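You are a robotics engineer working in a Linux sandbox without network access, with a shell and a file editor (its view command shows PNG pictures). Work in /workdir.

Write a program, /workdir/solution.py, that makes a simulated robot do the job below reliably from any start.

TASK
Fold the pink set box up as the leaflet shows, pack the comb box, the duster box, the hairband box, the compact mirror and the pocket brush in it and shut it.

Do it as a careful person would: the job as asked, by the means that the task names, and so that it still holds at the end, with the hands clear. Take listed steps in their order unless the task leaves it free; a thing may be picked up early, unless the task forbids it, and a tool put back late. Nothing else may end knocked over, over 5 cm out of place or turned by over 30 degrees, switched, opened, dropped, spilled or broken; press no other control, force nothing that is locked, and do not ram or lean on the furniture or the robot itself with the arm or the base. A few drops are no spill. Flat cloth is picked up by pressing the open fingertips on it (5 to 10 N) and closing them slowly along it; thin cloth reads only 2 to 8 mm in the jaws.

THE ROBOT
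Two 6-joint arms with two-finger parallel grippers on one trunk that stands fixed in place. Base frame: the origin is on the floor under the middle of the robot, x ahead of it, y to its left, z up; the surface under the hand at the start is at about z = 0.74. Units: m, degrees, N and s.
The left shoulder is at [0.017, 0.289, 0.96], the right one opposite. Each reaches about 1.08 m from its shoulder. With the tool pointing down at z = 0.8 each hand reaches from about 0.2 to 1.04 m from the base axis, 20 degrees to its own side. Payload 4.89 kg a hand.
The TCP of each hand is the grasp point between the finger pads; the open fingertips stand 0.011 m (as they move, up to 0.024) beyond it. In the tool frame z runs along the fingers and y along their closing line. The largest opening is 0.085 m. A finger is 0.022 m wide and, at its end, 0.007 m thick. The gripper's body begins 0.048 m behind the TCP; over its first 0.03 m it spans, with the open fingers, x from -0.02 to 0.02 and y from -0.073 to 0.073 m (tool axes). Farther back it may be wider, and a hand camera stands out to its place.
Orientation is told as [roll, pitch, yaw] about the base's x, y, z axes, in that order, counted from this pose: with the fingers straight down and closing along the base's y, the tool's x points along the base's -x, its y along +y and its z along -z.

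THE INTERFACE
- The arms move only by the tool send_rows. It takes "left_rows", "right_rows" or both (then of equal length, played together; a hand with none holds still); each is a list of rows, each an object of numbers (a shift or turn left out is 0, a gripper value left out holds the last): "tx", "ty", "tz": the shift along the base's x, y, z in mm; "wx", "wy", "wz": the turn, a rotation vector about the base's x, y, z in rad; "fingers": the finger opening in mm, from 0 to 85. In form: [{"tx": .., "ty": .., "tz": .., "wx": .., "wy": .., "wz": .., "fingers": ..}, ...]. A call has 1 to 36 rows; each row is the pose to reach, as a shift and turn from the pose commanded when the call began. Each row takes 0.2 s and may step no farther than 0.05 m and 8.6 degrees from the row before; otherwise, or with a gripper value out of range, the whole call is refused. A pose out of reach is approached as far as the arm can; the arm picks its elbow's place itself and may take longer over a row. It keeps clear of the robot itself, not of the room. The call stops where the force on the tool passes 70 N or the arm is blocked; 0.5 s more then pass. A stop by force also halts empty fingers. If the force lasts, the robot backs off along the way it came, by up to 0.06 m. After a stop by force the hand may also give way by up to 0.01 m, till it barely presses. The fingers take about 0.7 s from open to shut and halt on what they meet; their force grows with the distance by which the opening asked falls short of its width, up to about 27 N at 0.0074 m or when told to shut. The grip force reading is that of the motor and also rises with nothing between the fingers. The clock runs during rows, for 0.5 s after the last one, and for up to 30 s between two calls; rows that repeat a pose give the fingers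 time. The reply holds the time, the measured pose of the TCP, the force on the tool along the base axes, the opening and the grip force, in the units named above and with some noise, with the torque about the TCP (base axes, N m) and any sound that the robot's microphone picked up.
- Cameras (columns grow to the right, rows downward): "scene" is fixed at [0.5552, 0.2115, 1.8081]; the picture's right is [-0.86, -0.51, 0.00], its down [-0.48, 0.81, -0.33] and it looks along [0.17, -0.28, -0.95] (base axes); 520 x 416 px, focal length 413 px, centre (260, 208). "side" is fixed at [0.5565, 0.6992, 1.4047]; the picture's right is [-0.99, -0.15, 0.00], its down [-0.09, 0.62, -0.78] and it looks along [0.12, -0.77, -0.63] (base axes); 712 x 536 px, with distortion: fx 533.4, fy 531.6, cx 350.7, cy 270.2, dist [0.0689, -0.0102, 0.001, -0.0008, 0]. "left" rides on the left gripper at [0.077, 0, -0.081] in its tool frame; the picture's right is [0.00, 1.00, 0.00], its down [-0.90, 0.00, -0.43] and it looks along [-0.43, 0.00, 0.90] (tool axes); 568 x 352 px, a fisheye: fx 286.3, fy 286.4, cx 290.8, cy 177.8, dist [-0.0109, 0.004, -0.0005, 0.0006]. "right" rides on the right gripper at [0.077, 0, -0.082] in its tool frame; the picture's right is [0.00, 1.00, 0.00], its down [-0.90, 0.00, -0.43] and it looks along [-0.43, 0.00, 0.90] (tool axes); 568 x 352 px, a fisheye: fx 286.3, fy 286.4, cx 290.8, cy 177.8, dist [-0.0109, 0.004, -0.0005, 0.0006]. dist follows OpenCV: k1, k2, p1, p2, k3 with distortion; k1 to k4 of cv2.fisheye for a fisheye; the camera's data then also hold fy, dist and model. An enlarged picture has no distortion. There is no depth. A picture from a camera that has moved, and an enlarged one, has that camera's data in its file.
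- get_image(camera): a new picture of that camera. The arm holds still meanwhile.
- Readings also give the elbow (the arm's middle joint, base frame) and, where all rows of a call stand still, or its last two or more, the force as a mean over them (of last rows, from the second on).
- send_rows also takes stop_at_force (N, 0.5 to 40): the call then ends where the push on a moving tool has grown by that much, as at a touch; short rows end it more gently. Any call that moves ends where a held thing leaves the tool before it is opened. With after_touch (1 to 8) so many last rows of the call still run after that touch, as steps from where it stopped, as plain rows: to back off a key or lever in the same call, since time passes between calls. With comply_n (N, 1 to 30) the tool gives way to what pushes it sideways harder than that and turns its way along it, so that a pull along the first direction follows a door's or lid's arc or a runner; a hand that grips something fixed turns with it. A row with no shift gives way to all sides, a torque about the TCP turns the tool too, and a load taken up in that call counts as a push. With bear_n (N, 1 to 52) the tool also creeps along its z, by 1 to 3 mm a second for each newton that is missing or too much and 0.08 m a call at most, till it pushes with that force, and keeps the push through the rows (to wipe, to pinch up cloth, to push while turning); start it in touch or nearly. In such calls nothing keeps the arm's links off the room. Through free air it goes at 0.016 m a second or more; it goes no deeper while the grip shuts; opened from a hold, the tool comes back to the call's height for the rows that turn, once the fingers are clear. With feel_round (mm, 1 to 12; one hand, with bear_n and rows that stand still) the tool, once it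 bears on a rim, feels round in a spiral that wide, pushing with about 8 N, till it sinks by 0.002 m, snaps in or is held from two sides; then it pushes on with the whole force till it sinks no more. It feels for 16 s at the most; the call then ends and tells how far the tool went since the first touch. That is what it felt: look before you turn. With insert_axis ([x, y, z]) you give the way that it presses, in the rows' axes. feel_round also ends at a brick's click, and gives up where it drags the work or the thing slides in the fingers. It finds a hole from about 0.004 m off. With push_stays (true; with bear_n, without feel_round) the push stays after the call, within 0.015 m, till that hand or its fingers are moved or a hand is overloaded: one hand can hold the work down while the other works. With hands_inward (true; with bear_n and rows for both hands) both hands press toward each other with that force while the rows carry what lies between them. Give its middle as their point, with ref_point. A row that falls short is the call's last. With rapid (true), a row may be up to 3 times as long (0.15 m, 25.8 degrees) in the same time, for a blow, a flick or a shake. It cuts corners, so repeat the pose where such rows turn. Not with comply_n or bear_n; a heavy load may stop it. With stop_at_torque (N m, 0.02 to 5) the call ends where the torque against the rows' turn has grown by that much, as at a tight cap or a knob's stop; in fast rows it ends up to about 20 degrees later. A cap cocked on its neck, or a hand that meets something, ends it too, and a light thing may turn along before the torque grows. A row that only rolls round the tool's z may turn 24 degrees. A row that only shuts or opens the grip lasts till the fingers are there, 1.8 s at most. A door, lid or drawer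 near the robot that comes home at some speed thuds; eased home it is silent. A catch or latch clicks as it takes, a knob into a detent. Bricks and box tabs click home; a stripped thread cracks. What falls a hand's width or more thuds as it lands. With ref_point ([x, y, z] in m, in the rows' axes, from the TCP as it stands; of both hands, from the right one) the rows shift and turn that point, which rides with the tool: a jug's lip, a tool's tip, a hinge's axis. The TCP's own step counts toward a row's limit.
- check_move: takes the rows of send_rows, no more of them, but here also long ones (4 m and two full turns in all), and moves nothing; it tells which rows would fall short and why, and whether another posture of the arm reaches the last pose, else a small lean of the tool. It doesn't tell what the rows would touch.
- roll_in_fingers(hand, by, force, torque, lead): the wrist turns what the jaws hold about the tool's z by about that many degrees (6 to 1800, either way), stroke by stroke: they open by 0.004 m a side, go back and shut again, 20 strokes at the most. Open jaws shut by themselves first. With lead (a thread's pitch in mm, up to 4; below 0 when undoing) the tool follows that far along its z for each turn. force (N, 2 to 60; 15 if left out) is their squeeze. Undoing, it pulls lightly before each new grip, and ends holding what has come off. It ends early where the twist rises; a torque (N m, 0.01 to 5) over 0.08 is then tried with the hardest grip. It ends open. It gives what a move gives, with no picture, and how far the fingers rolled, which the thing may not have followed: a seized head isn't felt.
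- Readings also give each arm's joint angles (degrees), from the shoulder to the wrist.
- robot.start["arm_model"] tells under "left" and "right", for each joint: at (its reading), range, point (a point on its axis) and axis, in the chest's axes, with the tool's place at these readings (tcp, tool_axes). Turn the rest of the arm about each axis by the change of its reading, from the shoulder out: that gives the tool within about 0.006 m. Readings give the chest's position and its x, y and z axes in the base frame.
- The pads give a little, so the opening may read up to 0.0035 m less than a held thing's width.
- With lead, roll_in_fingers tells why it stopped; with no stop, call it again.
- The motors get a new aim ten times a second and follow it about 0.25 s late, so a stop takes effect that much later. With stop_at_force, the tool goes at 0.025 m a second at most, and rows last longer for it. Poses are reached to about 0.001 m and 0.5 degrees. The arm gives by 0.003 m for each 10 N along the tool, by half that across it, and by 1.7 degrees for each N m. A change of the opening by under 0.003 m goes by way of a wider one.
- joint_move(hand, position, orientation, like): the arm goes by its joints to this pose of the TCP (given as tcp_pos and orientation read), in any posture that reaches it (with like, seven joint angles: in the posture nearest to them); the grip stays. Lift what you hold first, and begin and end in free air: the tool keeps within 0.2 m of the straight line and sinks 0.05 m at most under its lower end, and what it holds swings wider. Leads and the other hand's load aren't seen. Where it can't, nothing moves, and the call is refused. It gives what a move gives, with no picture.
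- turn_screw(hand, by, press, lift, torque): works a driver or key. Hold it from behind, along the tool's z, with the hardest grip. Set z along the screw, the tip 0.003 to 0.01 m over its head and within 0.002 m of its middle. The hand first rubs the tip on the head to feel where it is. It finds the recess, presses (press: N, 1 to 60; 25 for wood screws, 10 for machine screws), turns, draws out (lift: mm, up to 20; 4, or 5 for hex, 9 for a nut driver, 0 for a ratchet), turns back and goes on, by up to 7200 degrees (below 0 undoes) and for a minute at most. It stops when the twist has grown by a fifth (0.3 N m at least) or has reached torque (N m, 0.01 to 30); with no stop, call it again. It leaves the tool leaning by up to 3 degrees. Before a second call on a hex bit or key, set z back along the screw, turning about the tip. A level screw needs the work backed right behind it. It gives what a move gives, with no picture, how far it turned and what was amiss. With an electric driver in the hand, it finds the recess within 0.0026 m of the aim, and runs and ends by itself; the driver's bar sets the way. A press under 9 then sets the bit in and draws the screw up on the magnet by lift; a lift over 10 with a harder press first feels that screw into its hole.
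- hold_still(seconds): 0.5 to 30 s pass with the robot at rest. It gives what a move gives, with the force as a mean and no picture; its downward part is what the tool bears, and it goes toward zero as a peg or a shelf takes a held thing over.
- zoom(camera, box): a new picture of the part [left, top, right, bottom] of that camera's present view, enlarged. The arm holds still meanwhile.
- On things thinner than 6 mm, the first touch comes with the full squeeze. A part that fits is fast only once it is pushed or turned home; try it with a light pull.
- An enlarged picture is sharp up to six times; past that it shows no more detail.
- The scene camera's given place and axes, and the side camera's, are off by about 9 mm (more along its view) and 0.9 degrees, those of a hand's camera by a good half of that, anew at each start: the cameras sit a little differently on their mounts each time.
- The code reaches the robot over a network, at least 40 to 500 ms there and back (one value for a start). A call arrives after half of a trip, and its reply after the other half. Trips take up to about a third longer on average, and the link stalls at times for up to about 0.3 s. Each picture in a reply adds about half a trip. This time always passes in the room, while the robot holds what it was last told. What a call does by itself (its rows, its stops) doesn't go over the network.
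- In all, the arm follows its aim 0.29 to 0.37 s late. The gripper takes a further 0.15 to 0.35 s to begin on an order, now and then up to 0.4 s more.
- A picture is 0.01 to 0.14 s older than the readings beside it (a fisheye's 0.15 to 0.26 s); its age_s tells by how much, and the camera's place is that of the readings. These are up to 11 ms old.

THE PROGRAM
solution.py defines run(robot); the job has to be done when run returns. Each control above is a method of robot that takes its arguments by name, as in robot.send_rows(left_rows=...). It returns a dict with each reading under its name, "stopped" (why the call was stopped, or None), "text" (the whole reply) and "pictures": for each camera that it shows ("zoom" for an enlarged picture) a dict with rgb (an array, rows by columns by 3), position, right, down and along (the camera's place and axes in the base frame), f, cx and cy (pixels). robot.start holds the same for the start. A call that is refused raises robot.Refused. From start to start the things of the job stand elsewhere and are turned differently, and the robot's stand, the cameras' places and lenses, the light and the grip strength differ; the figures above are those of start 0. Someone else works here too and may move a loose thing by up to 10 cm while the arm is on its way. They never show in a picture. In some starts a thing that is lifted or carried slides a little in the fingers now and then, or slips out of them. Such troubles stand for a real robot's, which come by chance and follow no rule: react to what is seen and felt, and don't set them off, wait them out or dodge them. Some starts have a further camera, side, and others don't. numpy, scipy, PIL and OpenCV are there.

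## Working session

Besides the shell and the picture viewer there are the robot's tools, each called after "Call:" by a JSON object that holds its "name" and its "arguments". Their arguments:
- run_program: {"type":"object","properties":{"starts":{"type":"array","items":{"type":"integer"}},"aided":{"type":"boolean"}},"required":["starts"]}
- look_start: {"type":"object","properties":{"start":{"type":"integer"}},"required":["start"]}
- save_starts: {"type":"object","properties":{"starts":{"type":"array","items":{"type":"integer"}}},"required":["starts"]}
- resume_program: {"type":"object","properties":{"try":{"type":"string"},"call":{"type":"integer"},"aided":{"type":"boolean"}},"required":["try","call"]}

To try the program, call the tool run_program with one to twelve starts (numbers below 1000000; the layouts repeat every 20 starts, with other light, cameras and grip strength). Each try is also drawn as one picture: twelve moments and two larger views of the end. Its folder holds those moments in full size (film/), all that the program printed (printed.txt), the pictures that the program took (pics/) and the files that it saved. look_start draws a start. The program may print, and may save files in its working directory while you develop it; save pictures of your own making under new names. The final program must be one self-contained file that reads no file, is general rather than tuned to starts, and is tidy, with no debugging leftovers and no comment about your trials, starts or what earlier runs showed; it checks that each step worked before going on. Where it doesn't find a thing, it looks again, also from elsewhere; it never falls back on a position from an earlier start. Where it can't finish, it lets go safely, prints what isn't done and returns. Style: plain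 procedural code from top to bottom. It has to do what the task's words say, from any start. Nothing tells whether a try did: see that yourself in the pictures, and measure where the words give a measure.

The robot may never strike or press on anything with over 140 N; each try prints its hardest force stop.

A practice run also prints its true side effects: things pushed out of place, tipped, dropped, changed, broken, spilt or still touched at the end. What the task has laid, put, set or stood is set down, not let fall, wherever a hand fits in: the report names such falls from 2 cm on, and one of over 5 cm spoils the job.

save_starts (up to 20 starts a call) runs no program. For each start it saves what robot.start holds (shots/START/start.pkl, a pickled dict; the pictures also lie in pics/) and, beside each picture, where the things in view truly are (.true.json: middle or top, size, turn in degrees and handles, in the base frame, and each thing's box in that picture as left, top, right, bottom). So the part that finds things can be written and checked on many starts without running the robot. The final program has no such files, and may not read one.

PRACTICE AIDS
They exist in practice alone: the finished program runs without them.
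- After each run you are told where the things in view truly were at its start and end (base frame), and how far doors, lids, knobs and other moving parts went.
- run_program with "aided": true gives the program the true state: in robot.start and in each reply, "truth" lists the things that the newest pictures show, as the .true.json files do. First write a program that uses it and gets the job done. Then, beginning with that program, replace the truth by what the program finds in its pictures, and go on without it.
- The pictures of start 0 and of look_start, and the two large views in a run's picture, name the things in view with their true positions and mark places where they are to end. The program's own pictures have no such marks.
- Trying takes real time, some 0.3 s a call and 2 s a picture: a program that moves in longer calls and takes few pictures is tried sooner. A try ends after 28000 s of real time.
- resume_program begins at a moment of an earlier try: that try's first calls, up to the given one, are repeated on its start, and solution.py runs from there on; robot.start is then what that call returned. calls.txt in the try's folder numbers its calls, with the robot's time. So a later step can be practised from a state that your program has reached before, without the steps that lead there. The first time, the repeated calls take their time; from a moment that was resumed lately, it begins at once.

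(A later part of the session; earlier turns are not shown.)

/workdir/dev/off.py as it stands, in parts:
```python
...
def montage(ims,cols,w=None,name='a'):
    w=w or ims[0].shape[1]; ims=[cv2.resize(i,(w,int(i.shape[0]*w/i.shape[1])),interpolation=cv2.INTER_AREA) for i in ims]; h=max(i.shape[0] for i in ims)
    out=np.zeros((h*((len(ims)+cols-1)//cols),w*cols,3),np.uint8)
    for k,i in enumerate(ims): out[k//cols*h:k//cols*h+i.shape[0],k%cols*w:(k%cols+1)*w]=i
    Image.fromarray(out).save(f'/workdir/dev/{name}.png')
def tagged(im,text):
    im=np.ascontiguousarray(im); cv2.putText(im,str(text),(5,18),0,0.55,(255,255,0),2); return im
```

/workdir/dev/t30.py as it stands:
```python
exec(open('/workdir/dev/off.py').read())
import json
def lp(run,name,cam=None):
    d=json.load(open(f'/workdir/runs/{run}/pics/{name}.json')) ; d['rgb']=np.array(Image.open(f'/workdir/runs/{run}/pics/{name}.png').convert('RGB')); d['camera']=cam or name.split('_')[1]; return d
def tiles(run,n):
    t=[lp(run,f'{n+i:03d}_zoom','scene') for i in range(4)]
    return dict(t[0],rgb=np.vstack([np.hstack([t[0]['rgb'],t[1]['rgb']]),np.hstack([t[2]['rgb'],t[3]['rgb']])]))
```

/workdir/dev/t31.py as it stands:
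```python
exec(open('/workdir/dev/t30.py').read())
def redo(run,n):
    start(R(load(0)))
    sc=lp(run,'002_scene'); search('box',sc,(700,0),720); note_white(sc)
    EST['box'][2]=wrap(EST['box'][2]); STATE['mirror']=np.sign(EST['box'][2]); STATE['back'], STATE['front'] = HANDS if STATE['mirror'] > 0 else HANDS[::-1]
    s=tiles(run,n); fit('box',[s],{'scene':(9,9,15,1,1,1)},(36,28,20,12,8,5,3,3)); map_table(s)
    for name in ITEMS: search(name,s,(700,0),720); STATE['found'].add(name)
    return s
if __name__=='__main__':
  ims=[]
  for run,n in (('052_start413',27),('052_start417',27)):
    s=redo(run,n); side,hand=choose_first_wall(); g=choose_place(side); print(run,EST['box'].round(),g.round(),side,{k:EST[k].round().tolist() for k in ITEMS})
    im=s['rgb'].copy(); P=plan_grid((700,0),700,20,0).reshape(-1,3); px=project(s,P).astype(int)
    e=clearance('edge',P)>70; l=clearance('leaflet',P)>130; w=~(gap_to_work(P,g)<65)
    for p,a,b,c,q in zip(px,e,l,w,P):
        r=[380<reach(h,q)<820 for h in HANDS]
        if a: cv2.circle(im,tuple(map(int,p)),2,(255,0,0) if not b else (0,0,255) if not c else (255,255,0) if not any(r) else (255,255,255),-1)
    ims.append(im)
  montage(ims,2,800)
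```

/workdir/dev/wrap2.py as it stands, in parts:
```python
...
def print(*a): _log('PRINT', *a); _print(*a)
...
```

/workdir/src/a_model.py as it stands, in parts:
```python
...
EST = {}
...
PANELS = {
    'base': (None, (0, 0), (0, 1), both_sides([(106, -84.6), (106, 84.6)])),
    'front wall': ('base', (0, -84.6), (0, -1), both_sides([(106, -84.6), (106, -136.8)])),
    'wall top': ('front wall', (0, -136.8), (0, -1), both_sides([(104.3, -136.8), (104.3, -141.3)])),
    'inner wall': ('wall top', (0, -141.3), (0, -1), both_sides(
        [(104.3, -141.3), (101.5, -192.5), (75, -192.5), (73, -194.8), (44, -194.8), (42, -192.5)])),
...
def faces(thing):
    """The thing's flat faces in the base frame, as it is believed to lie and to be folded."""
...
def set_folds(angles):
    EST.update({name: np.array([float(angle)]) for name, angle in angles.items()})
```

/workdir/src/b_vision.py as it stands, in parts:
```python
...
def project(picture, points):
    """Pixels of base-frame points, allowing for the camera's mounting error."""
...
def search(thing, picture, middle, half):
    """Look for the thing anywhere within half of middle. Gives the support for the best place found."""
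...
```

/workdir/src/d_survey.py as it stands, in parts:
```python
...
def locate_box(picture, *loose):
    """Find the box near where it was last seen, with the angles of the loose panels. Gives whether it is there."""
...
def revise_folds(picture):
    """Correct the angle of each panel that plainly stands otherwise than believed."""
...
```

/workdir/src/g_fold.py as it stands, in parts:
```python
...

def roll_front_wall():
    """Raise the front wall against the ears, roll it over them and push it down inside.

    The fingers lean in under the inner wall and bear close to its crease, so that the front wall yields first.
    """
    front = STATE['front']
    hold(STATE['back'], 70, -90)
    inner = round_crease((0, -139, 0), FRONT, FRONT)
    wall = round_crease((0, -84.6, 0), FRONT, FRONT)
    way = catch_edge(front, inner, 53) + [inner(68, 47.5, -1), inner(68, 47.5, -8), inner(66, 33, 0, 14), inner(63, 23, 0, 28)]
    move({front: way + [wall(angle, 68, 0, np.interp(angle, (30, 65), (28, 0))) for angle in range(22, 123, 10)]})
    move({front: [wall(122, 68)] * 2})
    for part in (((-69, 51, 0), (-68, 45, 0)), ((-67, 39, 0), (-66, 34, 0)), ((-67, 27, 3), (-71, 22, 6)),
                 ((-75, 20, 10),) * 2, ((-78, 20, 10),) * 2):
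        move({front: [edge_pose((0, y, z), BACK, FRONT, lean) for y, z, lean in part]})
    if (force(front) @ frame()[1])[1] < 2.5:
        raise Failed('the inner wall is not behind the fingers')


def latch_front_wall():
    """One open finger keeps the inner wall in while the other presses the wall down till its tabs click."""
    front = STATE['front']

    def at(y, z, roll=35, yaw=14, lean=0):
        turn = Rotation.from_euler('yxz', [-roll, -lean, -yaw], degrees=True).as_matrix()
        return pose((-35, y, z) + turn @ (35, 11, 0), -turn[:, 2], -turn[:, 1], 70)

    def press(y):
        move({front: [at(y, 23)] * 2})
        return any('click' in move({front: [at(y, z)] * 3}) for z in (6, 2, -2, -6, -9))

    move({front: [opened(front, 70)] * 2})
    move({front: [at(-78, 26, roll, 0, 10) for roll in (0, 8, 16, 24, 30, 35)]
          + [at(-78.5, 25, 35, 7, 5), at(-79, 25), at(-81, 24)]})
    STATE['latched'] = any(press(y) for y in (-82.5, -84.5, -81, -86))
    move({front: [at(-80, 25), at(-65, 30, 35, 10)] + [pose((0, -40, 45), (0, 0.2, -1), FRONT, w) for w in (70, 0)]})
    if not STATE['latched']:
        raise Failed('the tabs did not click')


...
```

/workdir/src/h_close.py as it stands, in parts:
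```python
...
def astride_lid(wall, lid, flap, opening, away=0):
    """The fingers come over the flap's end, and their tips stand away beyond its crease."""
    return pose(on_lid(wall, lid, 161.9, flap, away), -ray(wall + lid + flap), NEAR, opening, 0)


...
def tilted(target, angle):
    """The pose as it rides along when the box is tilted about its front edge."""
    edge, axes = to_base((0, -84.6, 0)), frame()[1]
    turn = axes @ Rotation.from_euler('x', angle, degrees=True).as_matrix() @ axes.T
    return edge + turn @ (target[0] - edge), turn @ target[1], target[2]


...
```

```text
truly, at the start (base frame, m): pink set box middle [0.636, -0.21, 0.741], turned 10.0 degrees; comb box middle [0.667, -0.562, 0.748], turned -31.0 degrees; pink set box inside top [0.636, -0.209, 0.742], turned 10.0 degrees; duster box middle [0.737, -0.457, 0.753], turned -18.0 degrees; hairband box middle [0.576, -0.483, 0.751], turned 5.0 degrees; compact mirror middle [0.693, 0.347, 0.748], turned -156.0 degrees; pocket brush middle [0.637, 0.248, 0.752], turned -168.0 degrees; pink set box left front ear middle [0.525, -0.343, 0.741], turned to -0.0 degrees (shut 90.0, open 0.0); pink set box lid flap middle [0.58, 0.106, 0.741], turned to 0.0 degrees (shut 90.0, open 0.0); pink set box lid middle [0.598, 0.004, 0.741], turned to 0.0 degrees (shut 90.0, open 0.0); pink set box right lid wing middle [0.719, 0.029, 0.741], turned to 0.0 degrees (shut 90.0, open 0.0); pink set box left side middle [0.506, -0.233, 0.741], turned to 0.0 degrees (shut 90.0, open 0.0); pink set box wall top middle [0.66, -0.347, 0.741], turned to -0.0 degrees (shut 90.0, open 0.0); pink set box front wall middle [0.655, -0.319, 0.741], turned to -0.0 degrees (shut 90.0, open 0.0); pink set box inner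 wall middle [0.665, -0.374, 0.741], turned to -0.0 degrees (shut 90.0, open 0.0); pink set box left lid wing middle [0.476, -0.013, 0.741], turned to 0.0 degrees (shut 90.0, open 0.0)
truly, at the end (base frame, m): pink set box middle [0.63, -0.273, 0.754], turned 14.0 degrees; comb box middle [0.667, -0.562, 0.748], turned -31.0 degrees; pink set box inside top [0.629, -0.272, 0.755], turned 14.0 degrees; duster box middle [0.781, -0.544, 0.753], turned -19.0 degrees; hairband box middle [0.576, -0.483, 0.751], turned 5.0 degrees; compact mirror middle [0.693, 0.347, 0.748], turned -156.0 degrees; pocket brush middle [0.637, 0.248, 0.752], turned -168.0 degrees; gift tray middle [0.63, 0.745, 0.751], turned -90.0 degrees; folded blue t-shirt middle [0.666, 0.745, 0.774], turned -89.0 degrees; folded pink t-shirt middle [0.668, 0.741, 0.754], turned -91.0 degrees; pink set box left front ear middle [0.575, -0.375, 0.767], turned to 89.6 degrees (shut 90.0, open 0.0); pink set box left side middle [0.527, -0.303, 0.78], turned to 89.0 degrees (shut 90.0, open 0.0)
truly, parts that move: pink set box left front ear turns from 90 (shut) to 0 (open) degrees: -0 at the start, -39.7 to 155.8 on the way, 89.6 at the end; pink set box lid flap turns from 90 (shut) to 0 (open) degrees: 0 at the start, 0 to 6.6 on the way, 1.3 at the end; pink set box lid turns from 90 (shut) to 0 (open) degrees: 0 at the start, -2.9 to 101.7 on the way, 101.7 at the end; pink set box right lid wing turns from 90 (shut) to 0 (open) degrees: 0 at the start, 0 to 0.2 on the way, 0.2 at the end; pink set box left side turns from 90 (shut) to 0 (open) degrees: 0 at the start, 0 to 152.6 on the way, 89 at the end; pink set box wall top turns from 90 (shut) to 0 (open) degrees: -0 at the start, -0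 to 88.1 on the way, 86.1 at the end; pink set box front wall turns from 90 (shut) to 0 (open) degrees: -0 at the start, -0 to 90.6 on the way, 89.5 at the end; pink set box inner wall turns from 90 (shut) to 0 (open) degrees: -0 at the start, -0 to 137.9 on the way, 93.1 at the end
Trying to fold the first side wall: the near wall stands at only 8 degrees
Trying to raise the back wall: the lid is not between the fingers
Trying to raise the back wall: the lid is not between the fingers
Trying to raise the back wall: the lid is not between the fingers
Trying to raise the back wall: the lid is not between the fingers
Not done: raise the back wall, fold the far wing, fold the near wing, fold the flap, pack the comb box, pack the duster box, pack the hairband box, pack the compact mirror, pack the pocket brush, lift the lid, shut the lid

start 505: the program ran to its end; ended at 623 s after 266 calls; force stops 0; side effects: none; picture: runs/056_start505/film.png
truly, at the start (base frame, m): pink set box middle [0.707, -0.225, 0.741], turned 23.0 degrees; comb box middle [0.566, -0.499, 0.748], turned 85.0 degrees; pink set box inside top [0.707, -0.224, 0.742], turned 23.0 degrees; duster box middle [0.877, -0.53, 0.753], turned -7.0 degrees; hairband box middle [0.766, -0.58, 0.751], turned -56.0 degrees; compact mirror middle [0.747, 0.208, 0.748], turned 167.0 degrees; pocket brush middle [0.628, 0.245, 0.752], turned 135.0 degrees; pink set box left front ear middle [0.63, -0.38, 0.741], turned to -0.0 degrees (shut 90.0, open 0.0); pink set box lid flap middle [0.58, 0.069, 0.741], turned to 0.0 degrees (shut 90.0, open 0.0); pink set box lid middle [0.621, -0.025, 0.741], turned to 0.0 degrees (shut 90.0, open 0.0); pink set box right lid wing middle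 [0.733, 0.027, 0.741], turned to 0.0 degrees (shut 90.0, open 0.0); pink set box inner wall middle [0.773, -0.378, 0.741], turned to -0.0 degrees (shut 90.0, open 0.0); pink set box wall top middle [0.762, -0.353, 0.741], turned to -0.0 degrees (shut 90.0, open 0.0); pink set box left side middle [0.586, -0.277, 0.741], turned to 0.0 degrees (shut 90.0, open 0.0); pink set box front wall middle [0.751, -0.327, 0.741], turned to -0.0 degrees (shut 90.0, open 0.0); pink set box back wall middle [0.663, -0.123, 0.741], turned to -0.0 degrees (shut 90.0, open 0.0)
truly, at the end (base frame, m): pink set box middle [0.651, -0.166, 0.741], turned 15.0 degrees; comb box middle [0.607, -0.12, 0.75], turned -165.0 degrees; pink set box inside top [0.651, -0.165, 0.742], turned 15.0 degrees; duster box middle [0.623, -0.224, 0.755], turned 18.0 degrees; hairband box middle [0.708, -0.196, 0.753], turned 105.0 degrees; compact mirror middle [0.691, -0.129, 0.75], turned 110.0 degrees; pocket brush middle [0.613, -0.175, 0.754], turned -166.0 degrees
truly, parts that move: pink set box left front ear turns from 90 (shut) to 0 (open) degrees: -0 at the start, -27.5 to 152.9 on the way, 89.6 at the end; pink set box lid flap turns from 90 (shut) to 0 (open) degrees: 0 at the start, -1 to 104.1 on the way, 85.6 at the end; pink set box lid turns from 90 (shut) to 0 (open) degrees: 0 at the start, -2.1 to 94.2 on the way, 94.2 at the end; pink set box right lid wing turns from 90 (shut) to 0 (open) degrees: 0 at the start, 0 to 160.2 on the way, 93.5 at the end; pink set box inner wall turns from 90 (shut) to 0 (open) degrees: -0 at the start, -0 to 133.8 on the way, 93.7 at the end; pink set box wall top turns from 90 (shut) to 0 (open) degrees: -0 at the start, -0 to 88.1 on the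 way, 85.6 at the end; pink set box left side turns from 90 (shut) to 0 (open) degrees: 0 at the start, 0 to 148.9 on the way, 90 at the end; pink set box front wall turns from 90 (shut) to 0 (open) degrees: -0 at the start, -0 to 90.6 on the way, 89.5 at the end
The box is folded, packed and shut.

start 509: the program ran to its end; ended at 672 s after 283 calls; force stops 0; side effects: none; picture: runs/056_start509/film.png
truly, at the start (base frame, m): pink set box middle [0.782, 0.119, 0.741], turned 167.0 degrees; comb box middle [1.037, -0.342, 0.748], turned -105.0 degrees; pink set box inside top [0.782, 0.117, 0.742], turned 167.0 degrees; duster box middle [0.95, -0.202, 0.753], turned 164.0 degrees; hairband box middle [0.621, -0.302, 0.751], turned 60.0 degrees; compact mirror middle [0.615, 0.435, 0.748], turned -168.0 degrees; pocket brush middle [0.763, 0.447, 0.752], turned 124.0 degrees; pink set box right front ear middle [0.679, 0.257, 0.741], turned to -0.0 degrees (shut 90.0, open 0.0); pink set box right side middle [0.654, 0.148, 0.741], turned to 0.0 degrees (shut 90.0, open 0.0); pink set box wall top middle [0.813, 0.254, 0.741], turned to -0.0 degrees (shut 90.0, open 0.0); pink set box front wall middle [0.807, 0.227, 0.741], turned to -0.0 degrees (shut 90.0, open 0.0); pink set box inner wall middle [0.819, 0.281, 0.741], turned to -0.0 degrees (shut 90.0, open 0.0); pink set box right back ear middle [0.629, 0.041, 0.741], turned to 0.0 degrees (shut 90.0, open 0.0); pink set box left front ear middle [0.936, 0.198, 0.741], turned to -0.0 degrees (shut 90.0, open 0.0); pink set box back wall middle [0.758, 0.011, 0.741], turned to -0.0 degrees (shut 90.0, open 0.0); pink set box left side middle [0.911, 0.089, 0.741], turned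 to 0.0 degrees (shut 90.0, open 0.0)
truly, at the end (base frame, m): pink set box middle [0.692, 0.11, 0.741], turned 167.0 degrees; comb box middle [0.651, 0.061, 0.75], turned 167.0 degrees; pink set box inside top [0.692, 0.109, 0.742], turned 167.0 degrees; duster box middle [0.662, 0.168, 0.755], turned 164.0 degrees; hairband box middle [0.745, 0.14, 0.753], turned 77.0 degrees; compact mirror middle [0.738, 0.074, 0.75], turned 87.0 degrees; pocket brush middle [0.656, 0.116, 0.754], turned 168.0 degrees
truly, parts that move: pink set box right front ear turns from 90 (shut) to 0 (open) degrees: -0 at the start, -27.7 to 154.2 on the way, 89.6 at the end; pink set box right side turns from 90 (shut) to 0 (open) degrees: 0 at the start, 0 to 149.2 on the way, 90.3 at the end; pink set box wall top turns from 90 (shut) to 0 (open) degrees: -0 at the start, -0 to 88.2 on the way, 85.5 at the end; pink set box front wall turns from 90 (shut) to 0 (open) degrees: -0 at the start, -0 to 90.6 on the way, 89.5 at the end; pink set box inner wall turns from 90 (shut) to 0 (open) degrees: -0 at the start, -0 to 136.5 on the way, 94 at the end; pink set box right back ear turns from 90 (shut) to 0 (open) degrees: 0 at the start, -27.7 to 159.8 on the way, 89.7 at the end; pink set box left front ear turns from 90 (shut) to 0 (open) degrees: -0 at the start, -25 to 158.4 on the way, 89.6 at the end; pink set box back wall turns from 90 (shut) to 0 (open) degrees: -0 at the start, -3.7 to 90.5 on the way, 87.8 at the end
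The box is folded, packed and shut.

start 512: the program ran to its end; ended at 680 s after 284 calls; force stops 0; side effects: none; picture: runs/056_start512/film.png
truly, at the start (base frame, m): pink set box middle [0.742, 0.052, 0.741], turned 167.0 degrees; comb box middle [0.876, -0.542, 0.748], turned -168.0 degrees; pink set box inside top [0.742, 0.051, 0.742], turned 167.0 degrees; duster box middle [0.914, -0.385, 0.753], turned -134.0 degrees; hairband box middle [0.78, -0.394, 0.751], turned -1.0 degrees; compact mirror middle [0.623, 0.284, 0.748], turned 164.0 degrees; pocket brush middle [0.761, 0.41, 0.752], turned 176.0 degrees; pink set box right front ear middle [0.639, 0.191, 0.741], turned to -0.0 degrees (shut 90.0, open 0.0); pink set box wall top middle [0.774, 0.188, 0.741], turned to -0.0 degrees (shut 90.0, open 0.0); pink set box inner wall middle [0.78, 0.215, 0.741], turned to -0.0 degrees (shut 90.0, open 0.0); pink set box front wall middle [0.767, 0.16, 0.741], turned to -0.0 degrees (shut 90.0, open 0.0); pink set box right side middle [0.613, 0.082, 0.741], turned to 0.0 degrees (shut 90.0, open 0.0); pink set box lid flap middle [0.669, -0.26, 0.741], turned to 0.0 degrees (shut 90.0, open 0.0); pink set box lid middle [0.693, -0.16, 0.741], turned to 0.0 degrees (shut 90.0, open 0.0); pink set box left front ear middle [0.896, 0.131, 0.741], turned to -0.0 degrees (shut 90.0, open 0.0); pink set box right lid wing middle [0.572, -0.135, 0.741], turned to 0.0 degrees (shut 90.0, open 0.0)
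truly, at the end (base frame, m): pink set box middle [0.697, 0.076, 0.741], turned 172.0 degrees; comb box middle [0.659, 0.025, 0.75], turned 172.0 degrees; pink set box inside top [0.697, 0.075, 0.742], turned 172.0 degrees; duster box middle [0.662, 0.13, 0.755], turned 171.0 degrees; hairband box middle [0.748, 0.11, 0.753], turned 82.0 degrees; compact mirror middle [0.741, 0.044, 0.75], turned 71.0 degrees; pocket brush middle [0.656, 0.077, 0.754], turned 168.0 degrees
truly, parts that move: pink set box right front ear turns from 90 (shut) to 0 (open) degrees: -0 at the start, -27.7 to 155.1 on the way, 89.6 at the end; pink set box wall top turns from 90 (shut) to 0 (open) degrees: -0 at the start, -0 to 88.4 on the way, 83.9 at the end; pink set box inner wall turns from 90 (shut) to 0 (open) degrees: -0 at the start, -0 to 137.9 on the way, 95.3 at the end; pink set box front wall turns from 90 (shut) to 0 (open) degrees: -0 at the start, -0 to 90.6 on the way, 89.5 at the end; pink set box right side turns from 90 (shut) to 0 (open) degrees: 0 at the start, 0 to 149.6 on the way, 89.9 at the end; pink set box lid flap turns from 90 (shut) to 0 (open) degrees: 0 at the start, -0.9 to 104 on the way, 85.5 at the end; pink set box lid turns from 90 (shut) to 0 (open) degrees: 0 at the start, -2.1 to 94.3 on the way, 94.3 at the end; pink set box left front ear turns from 90 (shut) to 0 (open) degrees: -0 at the start, -27.7 to 158.3 on the way, 89.6 at the end
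Trying to fold the first side wall: the near wall stands at only 6 degrees
The box is folded, packed and shut.

start 515: the program ran to its end; ended at 597 s after 262 calls; force stops 0; side effects: none; picture: runs/056_start515/film.png
truly, at the start (base frame, m): pink set box middle [0.581, 0.011, 0.741], turned 144.0 degrees; comb box middle [0.768, -0.41, 0.748], turned 101.0 degrees; pink set box inside top [0.581, 0.01, 0.742], turned 144.0 degrees; duster box middle [0.753, -0.292, 0.753], turned -162.0 degrees; hairband box middle [0.622, -0.313, 0.751], turned 128.0 degrees; compact mirror middle [0.576, 0.384, 0.748], turned -52.0 degrees; pocket brush middle [0.832, 0.325, 0.752], turned 1.0 degrees; pink set box left lid wing middle [0.549, -0.24, 0.741], turned to 0.0 degrees (shut 90.0, open 0.0); pink set box left back ear middle [0.622, -0.155, 0.741], turned to 0.0 degrees (shut 90.0, open 0.0); pink set box right front ear middle [0.542, 0.179, 0.741], turned to -0.0 degrees (shut 90.0, open 0.0); pink set box right side middle [0.475, 0.09, 0.741], turned to 0.0 degrees (shut 90.0, open 0.0); pink set box left side middle [0.688, -0.067, 0.741], turned to 0.0 degrees (shut 90.0, open 0.0); pink set box wall top middle [0.664, 0.123, 0.741], turned to -0.0 degrees (shut 90.0, open 0.0); pink set box front wall middle [0.647, 0.1, 0.741], turned to -0.0 degrees (shut 90.0, open 0.0); pink set box inner wall middle [0.681, 0.146, 0.741], turned to -0.0 degrees (shut 90.0, open 0.0); pink set box lid middle [0.452, -0.164, 0.741], turned to -0.0 degrees (shut 90.0, open 0.0)
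truly, at the end (base frame, m): pink set box middle [0.593, 0.018, 0.741], turned 165.0 degrees; comb box middle [0.546, -0.03, 0.75], turned 164.0 degrees; pink set box inside top [0.593, 0.017, 0.742], turned 165.0 degrees; duster box middle [0.565, 0.078, 0.755], turned 167.0 degrees; hairband box middle [0.65, 0.047, 0.753], turned -105.0 degrees; compact mirror middle [0.633, -0.017, 0.75], turned -153.0 degrees; pocket brush middle [0.558, 0.023, 0.754], turned -16.0 degrees
truly, parts that move: pink set box left lid wing turns from 90 (shut) to 0 (open) degrees: 0 at the start, 0 to 164.9 on the way, 96.5 at the end; pink set box left back ear turns from 90 (shut) to 0 (open) degrees: 0 at the start, -27.7 to 160.6 on the way, 89.8 at the end; pink set box right front ear turns from 90 (shut) to 0 (open) degrees: -0 at the start, -27.7 to 157.6 on the way, 89.6 at the end; pink set box right side turns from 90 (shut) to 0 (open) degrees: 0 at the start, 0 to 149.9 on the way, 90.2 at the end; pink set box left side turns from 90 (shut) to 0 (open) degrees: 0 at the start, 0 to 149.5 on the way, 89.5 at the end; pink set box wall top turns from 90 (shut) to 0 (open) degrees: -0 at the start, -0 to 88.3 on the way, 84.9 at the end; pink set box front wall turns from 90 (shut) to 0 (open) degrees: -0 at the start, -0 to 90.6 on the way, 89.5 at the end; pink set box inner wall turns from 90 (shut) to 0 (open) degrees: -0 at the start, -0 to 136.6 on the way, 94.3 at the end
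The box is folded, packed and shut.
```

```bash
cd /workdir; for d in runs/056*; do echo "== $d"; cut -c1-200 $d/printed.txt; done
```

```text
== runs/056_start500
The box is folded, packed and shut.
== runs/056_start501
Trying to fold and latch the front wall: the tabs did not click
Trying to fold and latch the front wall: stopped in row 2 (left hand): the force on the tool passed its limit at 76 N (the readings are from after the stop); the commanded pose is now the measured one
Trying to fold and latch the front wall: stopped in row 2 (left hand): the force on the tool passed its limit at 79 N (the readings are from after the stop); the commanded pose is now the measured one
Trying to fold and latch the front wall: stopped in row 2 (left hand): the force on the tool passed its limit at 76 N (the readings are from after the stop); the commanded pose is now the measured one
Not done: fold and latch the front wall, fold the near back ear, fold the far back ear, raise the back wall, fold the far wing, fold the near wing, fold the flap, pack the comb box, pack the duster bo
== runs/056_start502
The box is folded, packed and shut.
== runs/056_start503
The box is folded, packed and shut.
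== runs/056_start504
Trying to fold the first side wall: the near wall stands at only 8 degrees
Trying to raise the back wall: the lid is not between the fingers
Trying to raise the back wall: the lid is not between the fingers
Trying to raise the back wall: the lid is not between the fingers
Trying to raise the back wall: the lid is not between the fingers
Not done: raise the back wall, fold the far wing, fold the near wing, fold the flap, pack the comb box, pack the duster box, pack the hairband box, pack the compact mirror, pack the pocket brush, lift
== runs/056_start505
The box is folded, packed and shut.
== runs/056_start509
The box is folded, packed and shut.
== runs/056_start510
Trying to fold and latch the front wall: the inner wall is not behind the fingers
Trying to fold and latch the front wall: stopped in row 2 (right hand): the force on the tool passed its limit at 74 N (the readings are from after the stop); the commanded pose is now the measured on
Trying to fold and latch the front wall: stopped in row 2 (right hand): the force on the tool passed its limit at 76 N (the readings are from after the stop); the commanded pose is now the measured on
Trying to fold and latch the front wall: stopped in row 2 (right hand): the force on the tool passed its limit at 76 N (the readings are from after the stop); the commanded pose is now the measured on
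Not done: fold and latch the front wall, fold the near back ear, fold the far back ear, raise the back wall, fold the far wing, fold the near wing, fold the flap, pack the comb box, pack the duster bo
== runs/056_start512
Trying to fold the first side wall: the near wall stands at only 6 degrees
The box is folded, packed and shut.
== runs/056_start513
The box is folded, packed and shut.
== runs/056_start515
The box is folded, packed and shut.
== runs/056_start517
Trying to fold the first side wall: the near wall stands at only 9 degrees
The box is folded, packed and shut.
```

```bash
cd /workdir; cat > dev/t37.py <<'E'
exec(open('/workdir/dev/t30.py').read())
import os
ims=[]
for s in (510,501,504):
    run=f'056_start{s}'; names=[f[:-4] for f in sorted(os.listdir(f'/workdir/runs/{run}/pics')) if f.endswith(('left.png','right.png'))]
    print(s,names[8:])
    pick={510:names[-5:-1],501:names[-5:-1],504:names[-7:-3]}[s]
    ims+=[tagged(lp(run,n)['rgb'],f'{s} {n}') for n in pick]
montage(ims,4,480)
E
python3 dev/t37.py; for s in 510 501 504; do ls runs/056_start$s/film | tr '\n' ' '; echo; done
```

```text
510 ['035_right', '037_right', '049_right', '053_right', '065_right', '070_right', '079_right', '081_right', '092_right', '099_right', '107_right', '128_right', '148_right', '167_right']
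501 ['033_right', '035_right', '047_right', '051_left', '063_left', '067_left', '076_left', '078_left', '089_left', '097_left', '104_left', '160_left', '179_left', '198_left']
504 ['033_right', '035_right', '037_right', '040_right', '042_right', '054_right', '058_right', '069_right', '081_right', '091_right', '095_right', '103_right', '105_right', '116_right', '123_right', '130_right', '153_right', '155_left', '162_left', '168_left', '170_right', '188_right', '205_right', '223_right']
00_0s.png 01_22s.png 02_39s.png 03_68s.png 04_88s.png 05_119s.png 06_143s.png 07_185s.png 08_220s.png 09_277s.png 10_326s.png 11_395s.png 
00_0s.png 01_21s.png 02_43s.png 03_67s.png 04_90s.png 05_121s.png 06_146s.png 07_188s.png 08_224s.png 09_280s.png 10_332s.png 11_394s.png 
00_0s.png 01_26s.png 02_44s.png 03_68s.png 04_96s.png 05_122s.png 06_165s.png 07_198s.png 08_250s.png 09_313s.png 10_369s.png 11_441s.png 
```

View /workdir/dev/a.png

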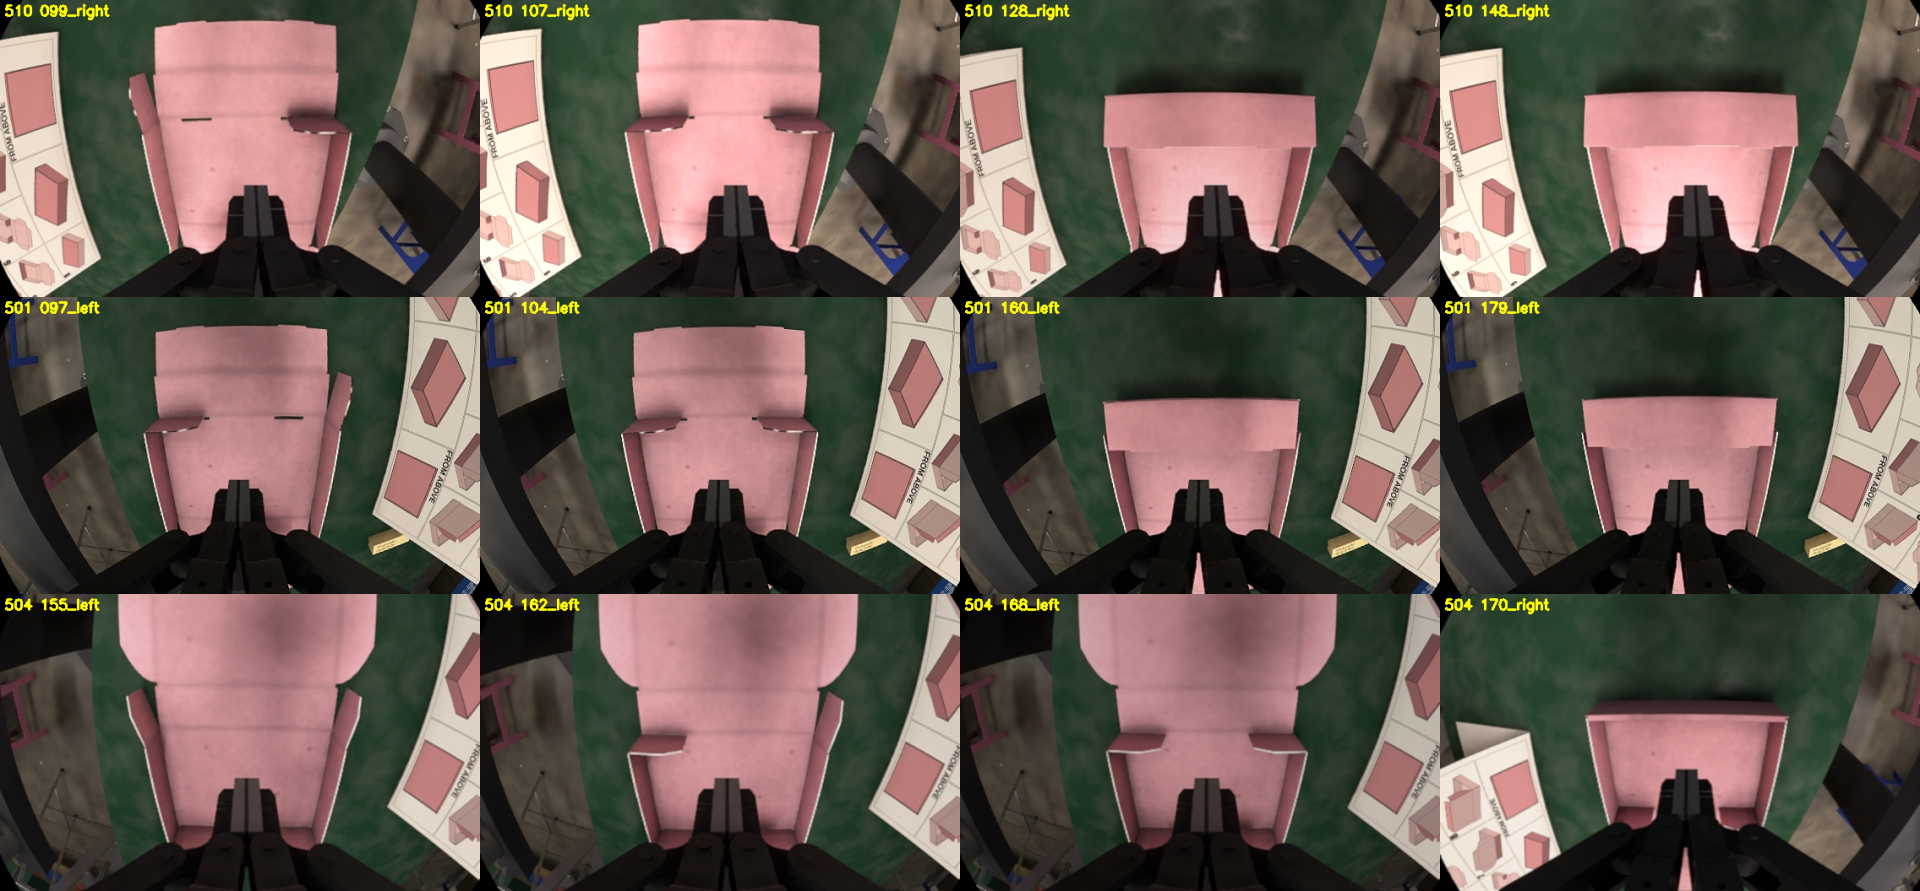

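```bash
cd /workdir; python3 - <<'E'
exec(open('/workdir/dev/t30.py').read())
run='056_start504'
import os
z=[int(f[:3]) for f in sorted(os.listdir(f'/workdir/runs/{run}/pics')) if f.endswith('zoom.png')]; print(z)
ims=[tagged(lp(run,n)['rgb'],n) for n in ('170_right','188_right','205_right')]
for n in z[-12::4]:
    try: ims.append(tagged(tiles(run,n)['rgb'],n))
    except Exception as e: print(e)
ims+=[tagged(np.array(Image.open(f).convert('RGB')),f[-11:]) for f in sorted(glob.glob(f'/workdir/runs/{run}/film/*.png'))[9:]]
montage(ims,3,620)
E
sed -n '128,156p' runs/056_start504/calls.txt | tr '\n' ';'; echo; for r in 043_start58 043_start67 043_start63; do grep -A14 -m1 "roll_front_wall t" runs/$r/log.txt | sed 's/ t=[0-9.]*//; s/\[[0-9]*\]//; s/roll_front_wall/R/; s/latch_front_wall/L/; s/B([^)]*)//' | cut -c1-60 | tr '\n' '|'; echo; done
```

```text
[27, 28, 29, 30, 75, 76, 77, 78, 183, 184, 185, 186, 200, 201, 202, 203, 217, 218, 220, 221]
[Errno 2] No such file or directory: '/workdir/runs/056_start504/pics/219_zoom.json'
128 299.3 s hold_still;129 301.2 s send_rows;130 305.2 s send_rows;131 305.3 s get_image;132 312.8 s send_rows;133 315.4 s hold_still;134 317.3 s send_rows;135 321.3 s send_rows;136 321.4 s get_image;137 324.2 s send_rows;138 324.4 s get_image;139 326.8 s send_rows;140 329.1 s send_rows;141 331.0 s send_rows;142 334.9 s send_rows;143 337.5 s send_rows;144 338.8 s send_rows;145 341.1 s send_rows;146 342.8 s send_rows;147 344.8 s send_rows;148 348.7 s send_rows;149 348.9 s zoom;150 349.0 s zoom;151 349.2 s zoom;152 349.4 s zoom;153 355.7 s send_rows;154 355.8 s get_image;155 358.3 s send_rows;156 360.6 s send_rows;
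 R  iw=52 wt=8 fw=90 Ffe=90| R F(-0,-2,3)  iw=76 wt=14| R F(-0,-1,4)  iw=114 fw=87| R  iw=133 wt=11 fw=89| R F(1,4,3)  iw=137 wt=23| R F(1,4,3)  iw=133 wt=36| R F(2,6,-1)  iw=132 wt=42| L F(2,4,0)  wt=36| L F(2,6,1)  wt=46 iw=130 Ns=90| press F(0,6,2)  wt=51 iw=128| <genexpr> F(-1,6,16) w=74.9  wt=63 iw=116| <genexpr> F(-1,-0,4)  stopped in row 2 (left hand): the hel| <genexpr> F(6,3,20) w=72.6  wt=86 iw=94| <genexpr> F(5,2,25) w=72.7  heard: click, click wt=88 iw=93| L stopped in row 3 (left hand): the held thing left the too|
 R  iw=72 wt=10 fw=75| R  iw=90 fw=77 Ffe=89| R F(0,0,6)  iw=111 fw=82 Ns=90| R F(2,2,3)  iw=134 fw=89| R F(-0,4,5)  iw=139 wt=23 fw=91| R F(-0,5,4)  iw=134 wt=36| R F(1,6,2)  iw=130 wt=46| L F(2,3,-0)  wt=38| L F(-0,10,3)  wt=52 iw=128| press F(-0,12,4)  | <genexpr> F(-5,14,14) w=74.2  wt=54 iw=125| <genexpr> F(-5,12,23) w=74.8  wt=56 iw=123| <genexpr> F(-4,11,31) w=75.3  wt=85 iw=95| <genexpr> F(-4,5,39) w=75.7  heard: click, click wt=88 iw=9| L  stopped in row 4 (left hand): the held thing left the to|
 R  iw=63 wt=9 fw=83| R  F(2,0,4) iw=83 wt=12 fw=85| R  F(-1,0,5) iw=115 fw=87 Ffe=89| R  iw=132 wt=10 fw=89 Nfe=90 Ns=89| R  F(0,4,5) iw=138 wt=22 fw=90| R  F(0,5,3) iw=134 wt=34| R  F(2,6,1) iw=132 wt=40| L  F(2,3,0) wt=32| L  F(-0,6,2) wt=47 iw=130| press  F(0,8,4) wt=52 iw=128| <genexpr>  F(-5,10,16) w=74.6 wt=55 iw=125| <genexpr>  F(-6,8,23) w=74.8 wt=68 iw=113| <genexpr>  F(-4,7,29) w=75.8 wt=87 iw=93| <genexpr>  F(-3,6,37) w=76.6 heard: click, click | L  stopped in row 4 (right hand): the held thing left the t|
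```

View /workdir/dev/a.png

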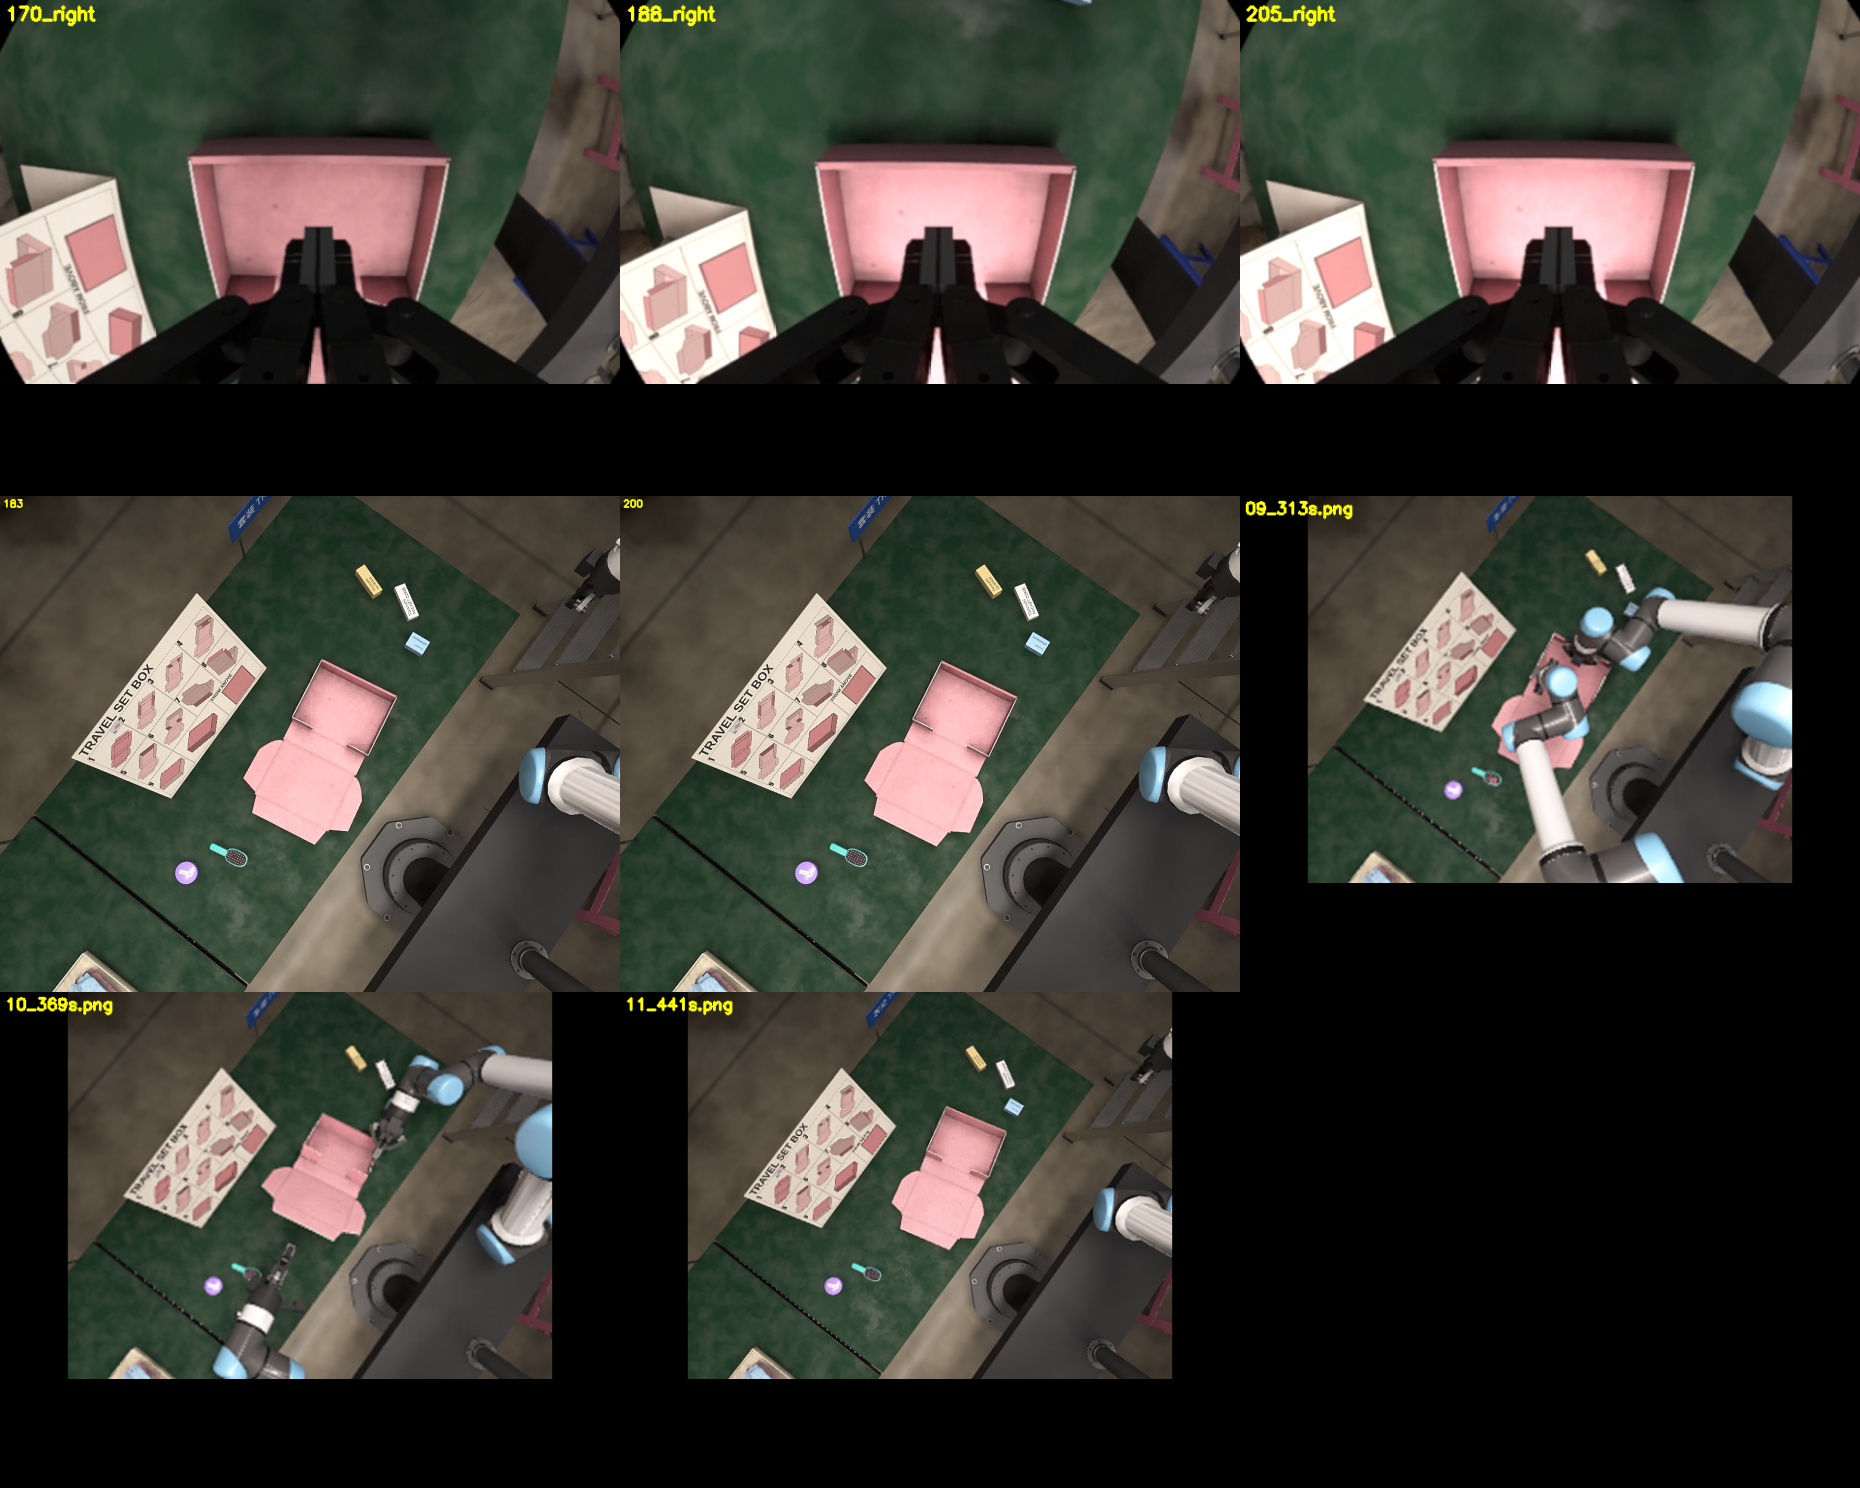

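```bash
cd /workdir; cat > dev/t38.py <<'E'
exec(open('/workdir/dev/t31.py').read().split("if __name__")[0])
run='056_start504'; redo(run,27); s=tiles(run,183)
set_folds({n:90 for n in PANELS if n!='base'}); set_folds({n:0 for n in ('back wall','lid','flap','far wing','near wing')})
print(locate_box(s) or search('box',s,(700,0),720), EST['box']); revise_folds(s); print({n:EST[n][0] for n in PANELS})
fr=np.array(Image.open(f'/workdir/runs/{run}/film/10_369s.png').convert('RGB'))[:,70:570]; fr=cv2.resize(fr,(1040,832),interpolation=cv2.INTER_CUBIC)
ims=[]
for droop,tilt in ((-5,34),(-15,34),(-5,24)):
    set_folds({'back wall':droop}); im=fr.copy()
    for f in faces('box'):
        P=np.array([tilted((p,np.eye(3),0),tilt)[0] for p in f]); cv2.polylines(im,[project(s,P).astype(np.int32)],True,(0,255,255),1)
    t=tilted(astride_lid(-34/7,0,0,70,80),34); cv2.circle(im,tuple(map(int,project(s,t[0][None])[0])),4,(255,255,0),-1)
    ims.append(tagged(im[230:680,330:730],(droop,tilt)))
montage(ims,3,600)
E
python3 dev/t38.py; grep -h -A1 -E "take_lid t|pinch t" runs/04[6-9]*/log.txt runs/05[01]*/log.txt | grep -E "take_lid|pinch" | head -14
```

```text
True [ 624.92162629 -204.27874844  101.40912772]
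{'base': np.float64(0.0), 'front wall': np.float64(90.0), 'wall top': np.float64(90.0), 'inner wall': np.float64(90.0), 'back wall': np.float64(10.0), 'lid': np.float64(0.0), 'flap': np.float64(0.0), 'far wall': np.float64(90.0), 'far front ear': np.float64(90.0), 'far back ear': np.float64(90.0), 'far wing': np.float64(0.0), 'near wall': np.float64(90.0), 'near front ear': np.float64(90.0), 'near back ear': np.float64(90.0), 'near wing': np.float64(0.0)}
[122] pinch t=283.9 w=1.9 
[126] pinch t=294.6 w=2.0 lid=0
[122] pinch t=284.1 w=2.3 
[126] pinch t=295.2 w=1.7 lid=-0
[138] pinch t=327.6 F(1,-1,3) w=2.2 
[122] pinch t=283.9 w=2.3 
[123] take_lid t=288.8 
[124] take_lid t=291.5 w=2.3 bw=-4 lid=-2
[125] take_lid t=293.8 
[126] pinch t=295.9 w=1.9 lid=-0
[127] take_lid t=298.5 F(1,-0,4) w=2.3 w=1.9 lid=8
[149] pinch t=349.1 w=1.9 
[152] pinch t=356.4 w=2.0 
[122] pinch t=283.6 w=2.2 
```

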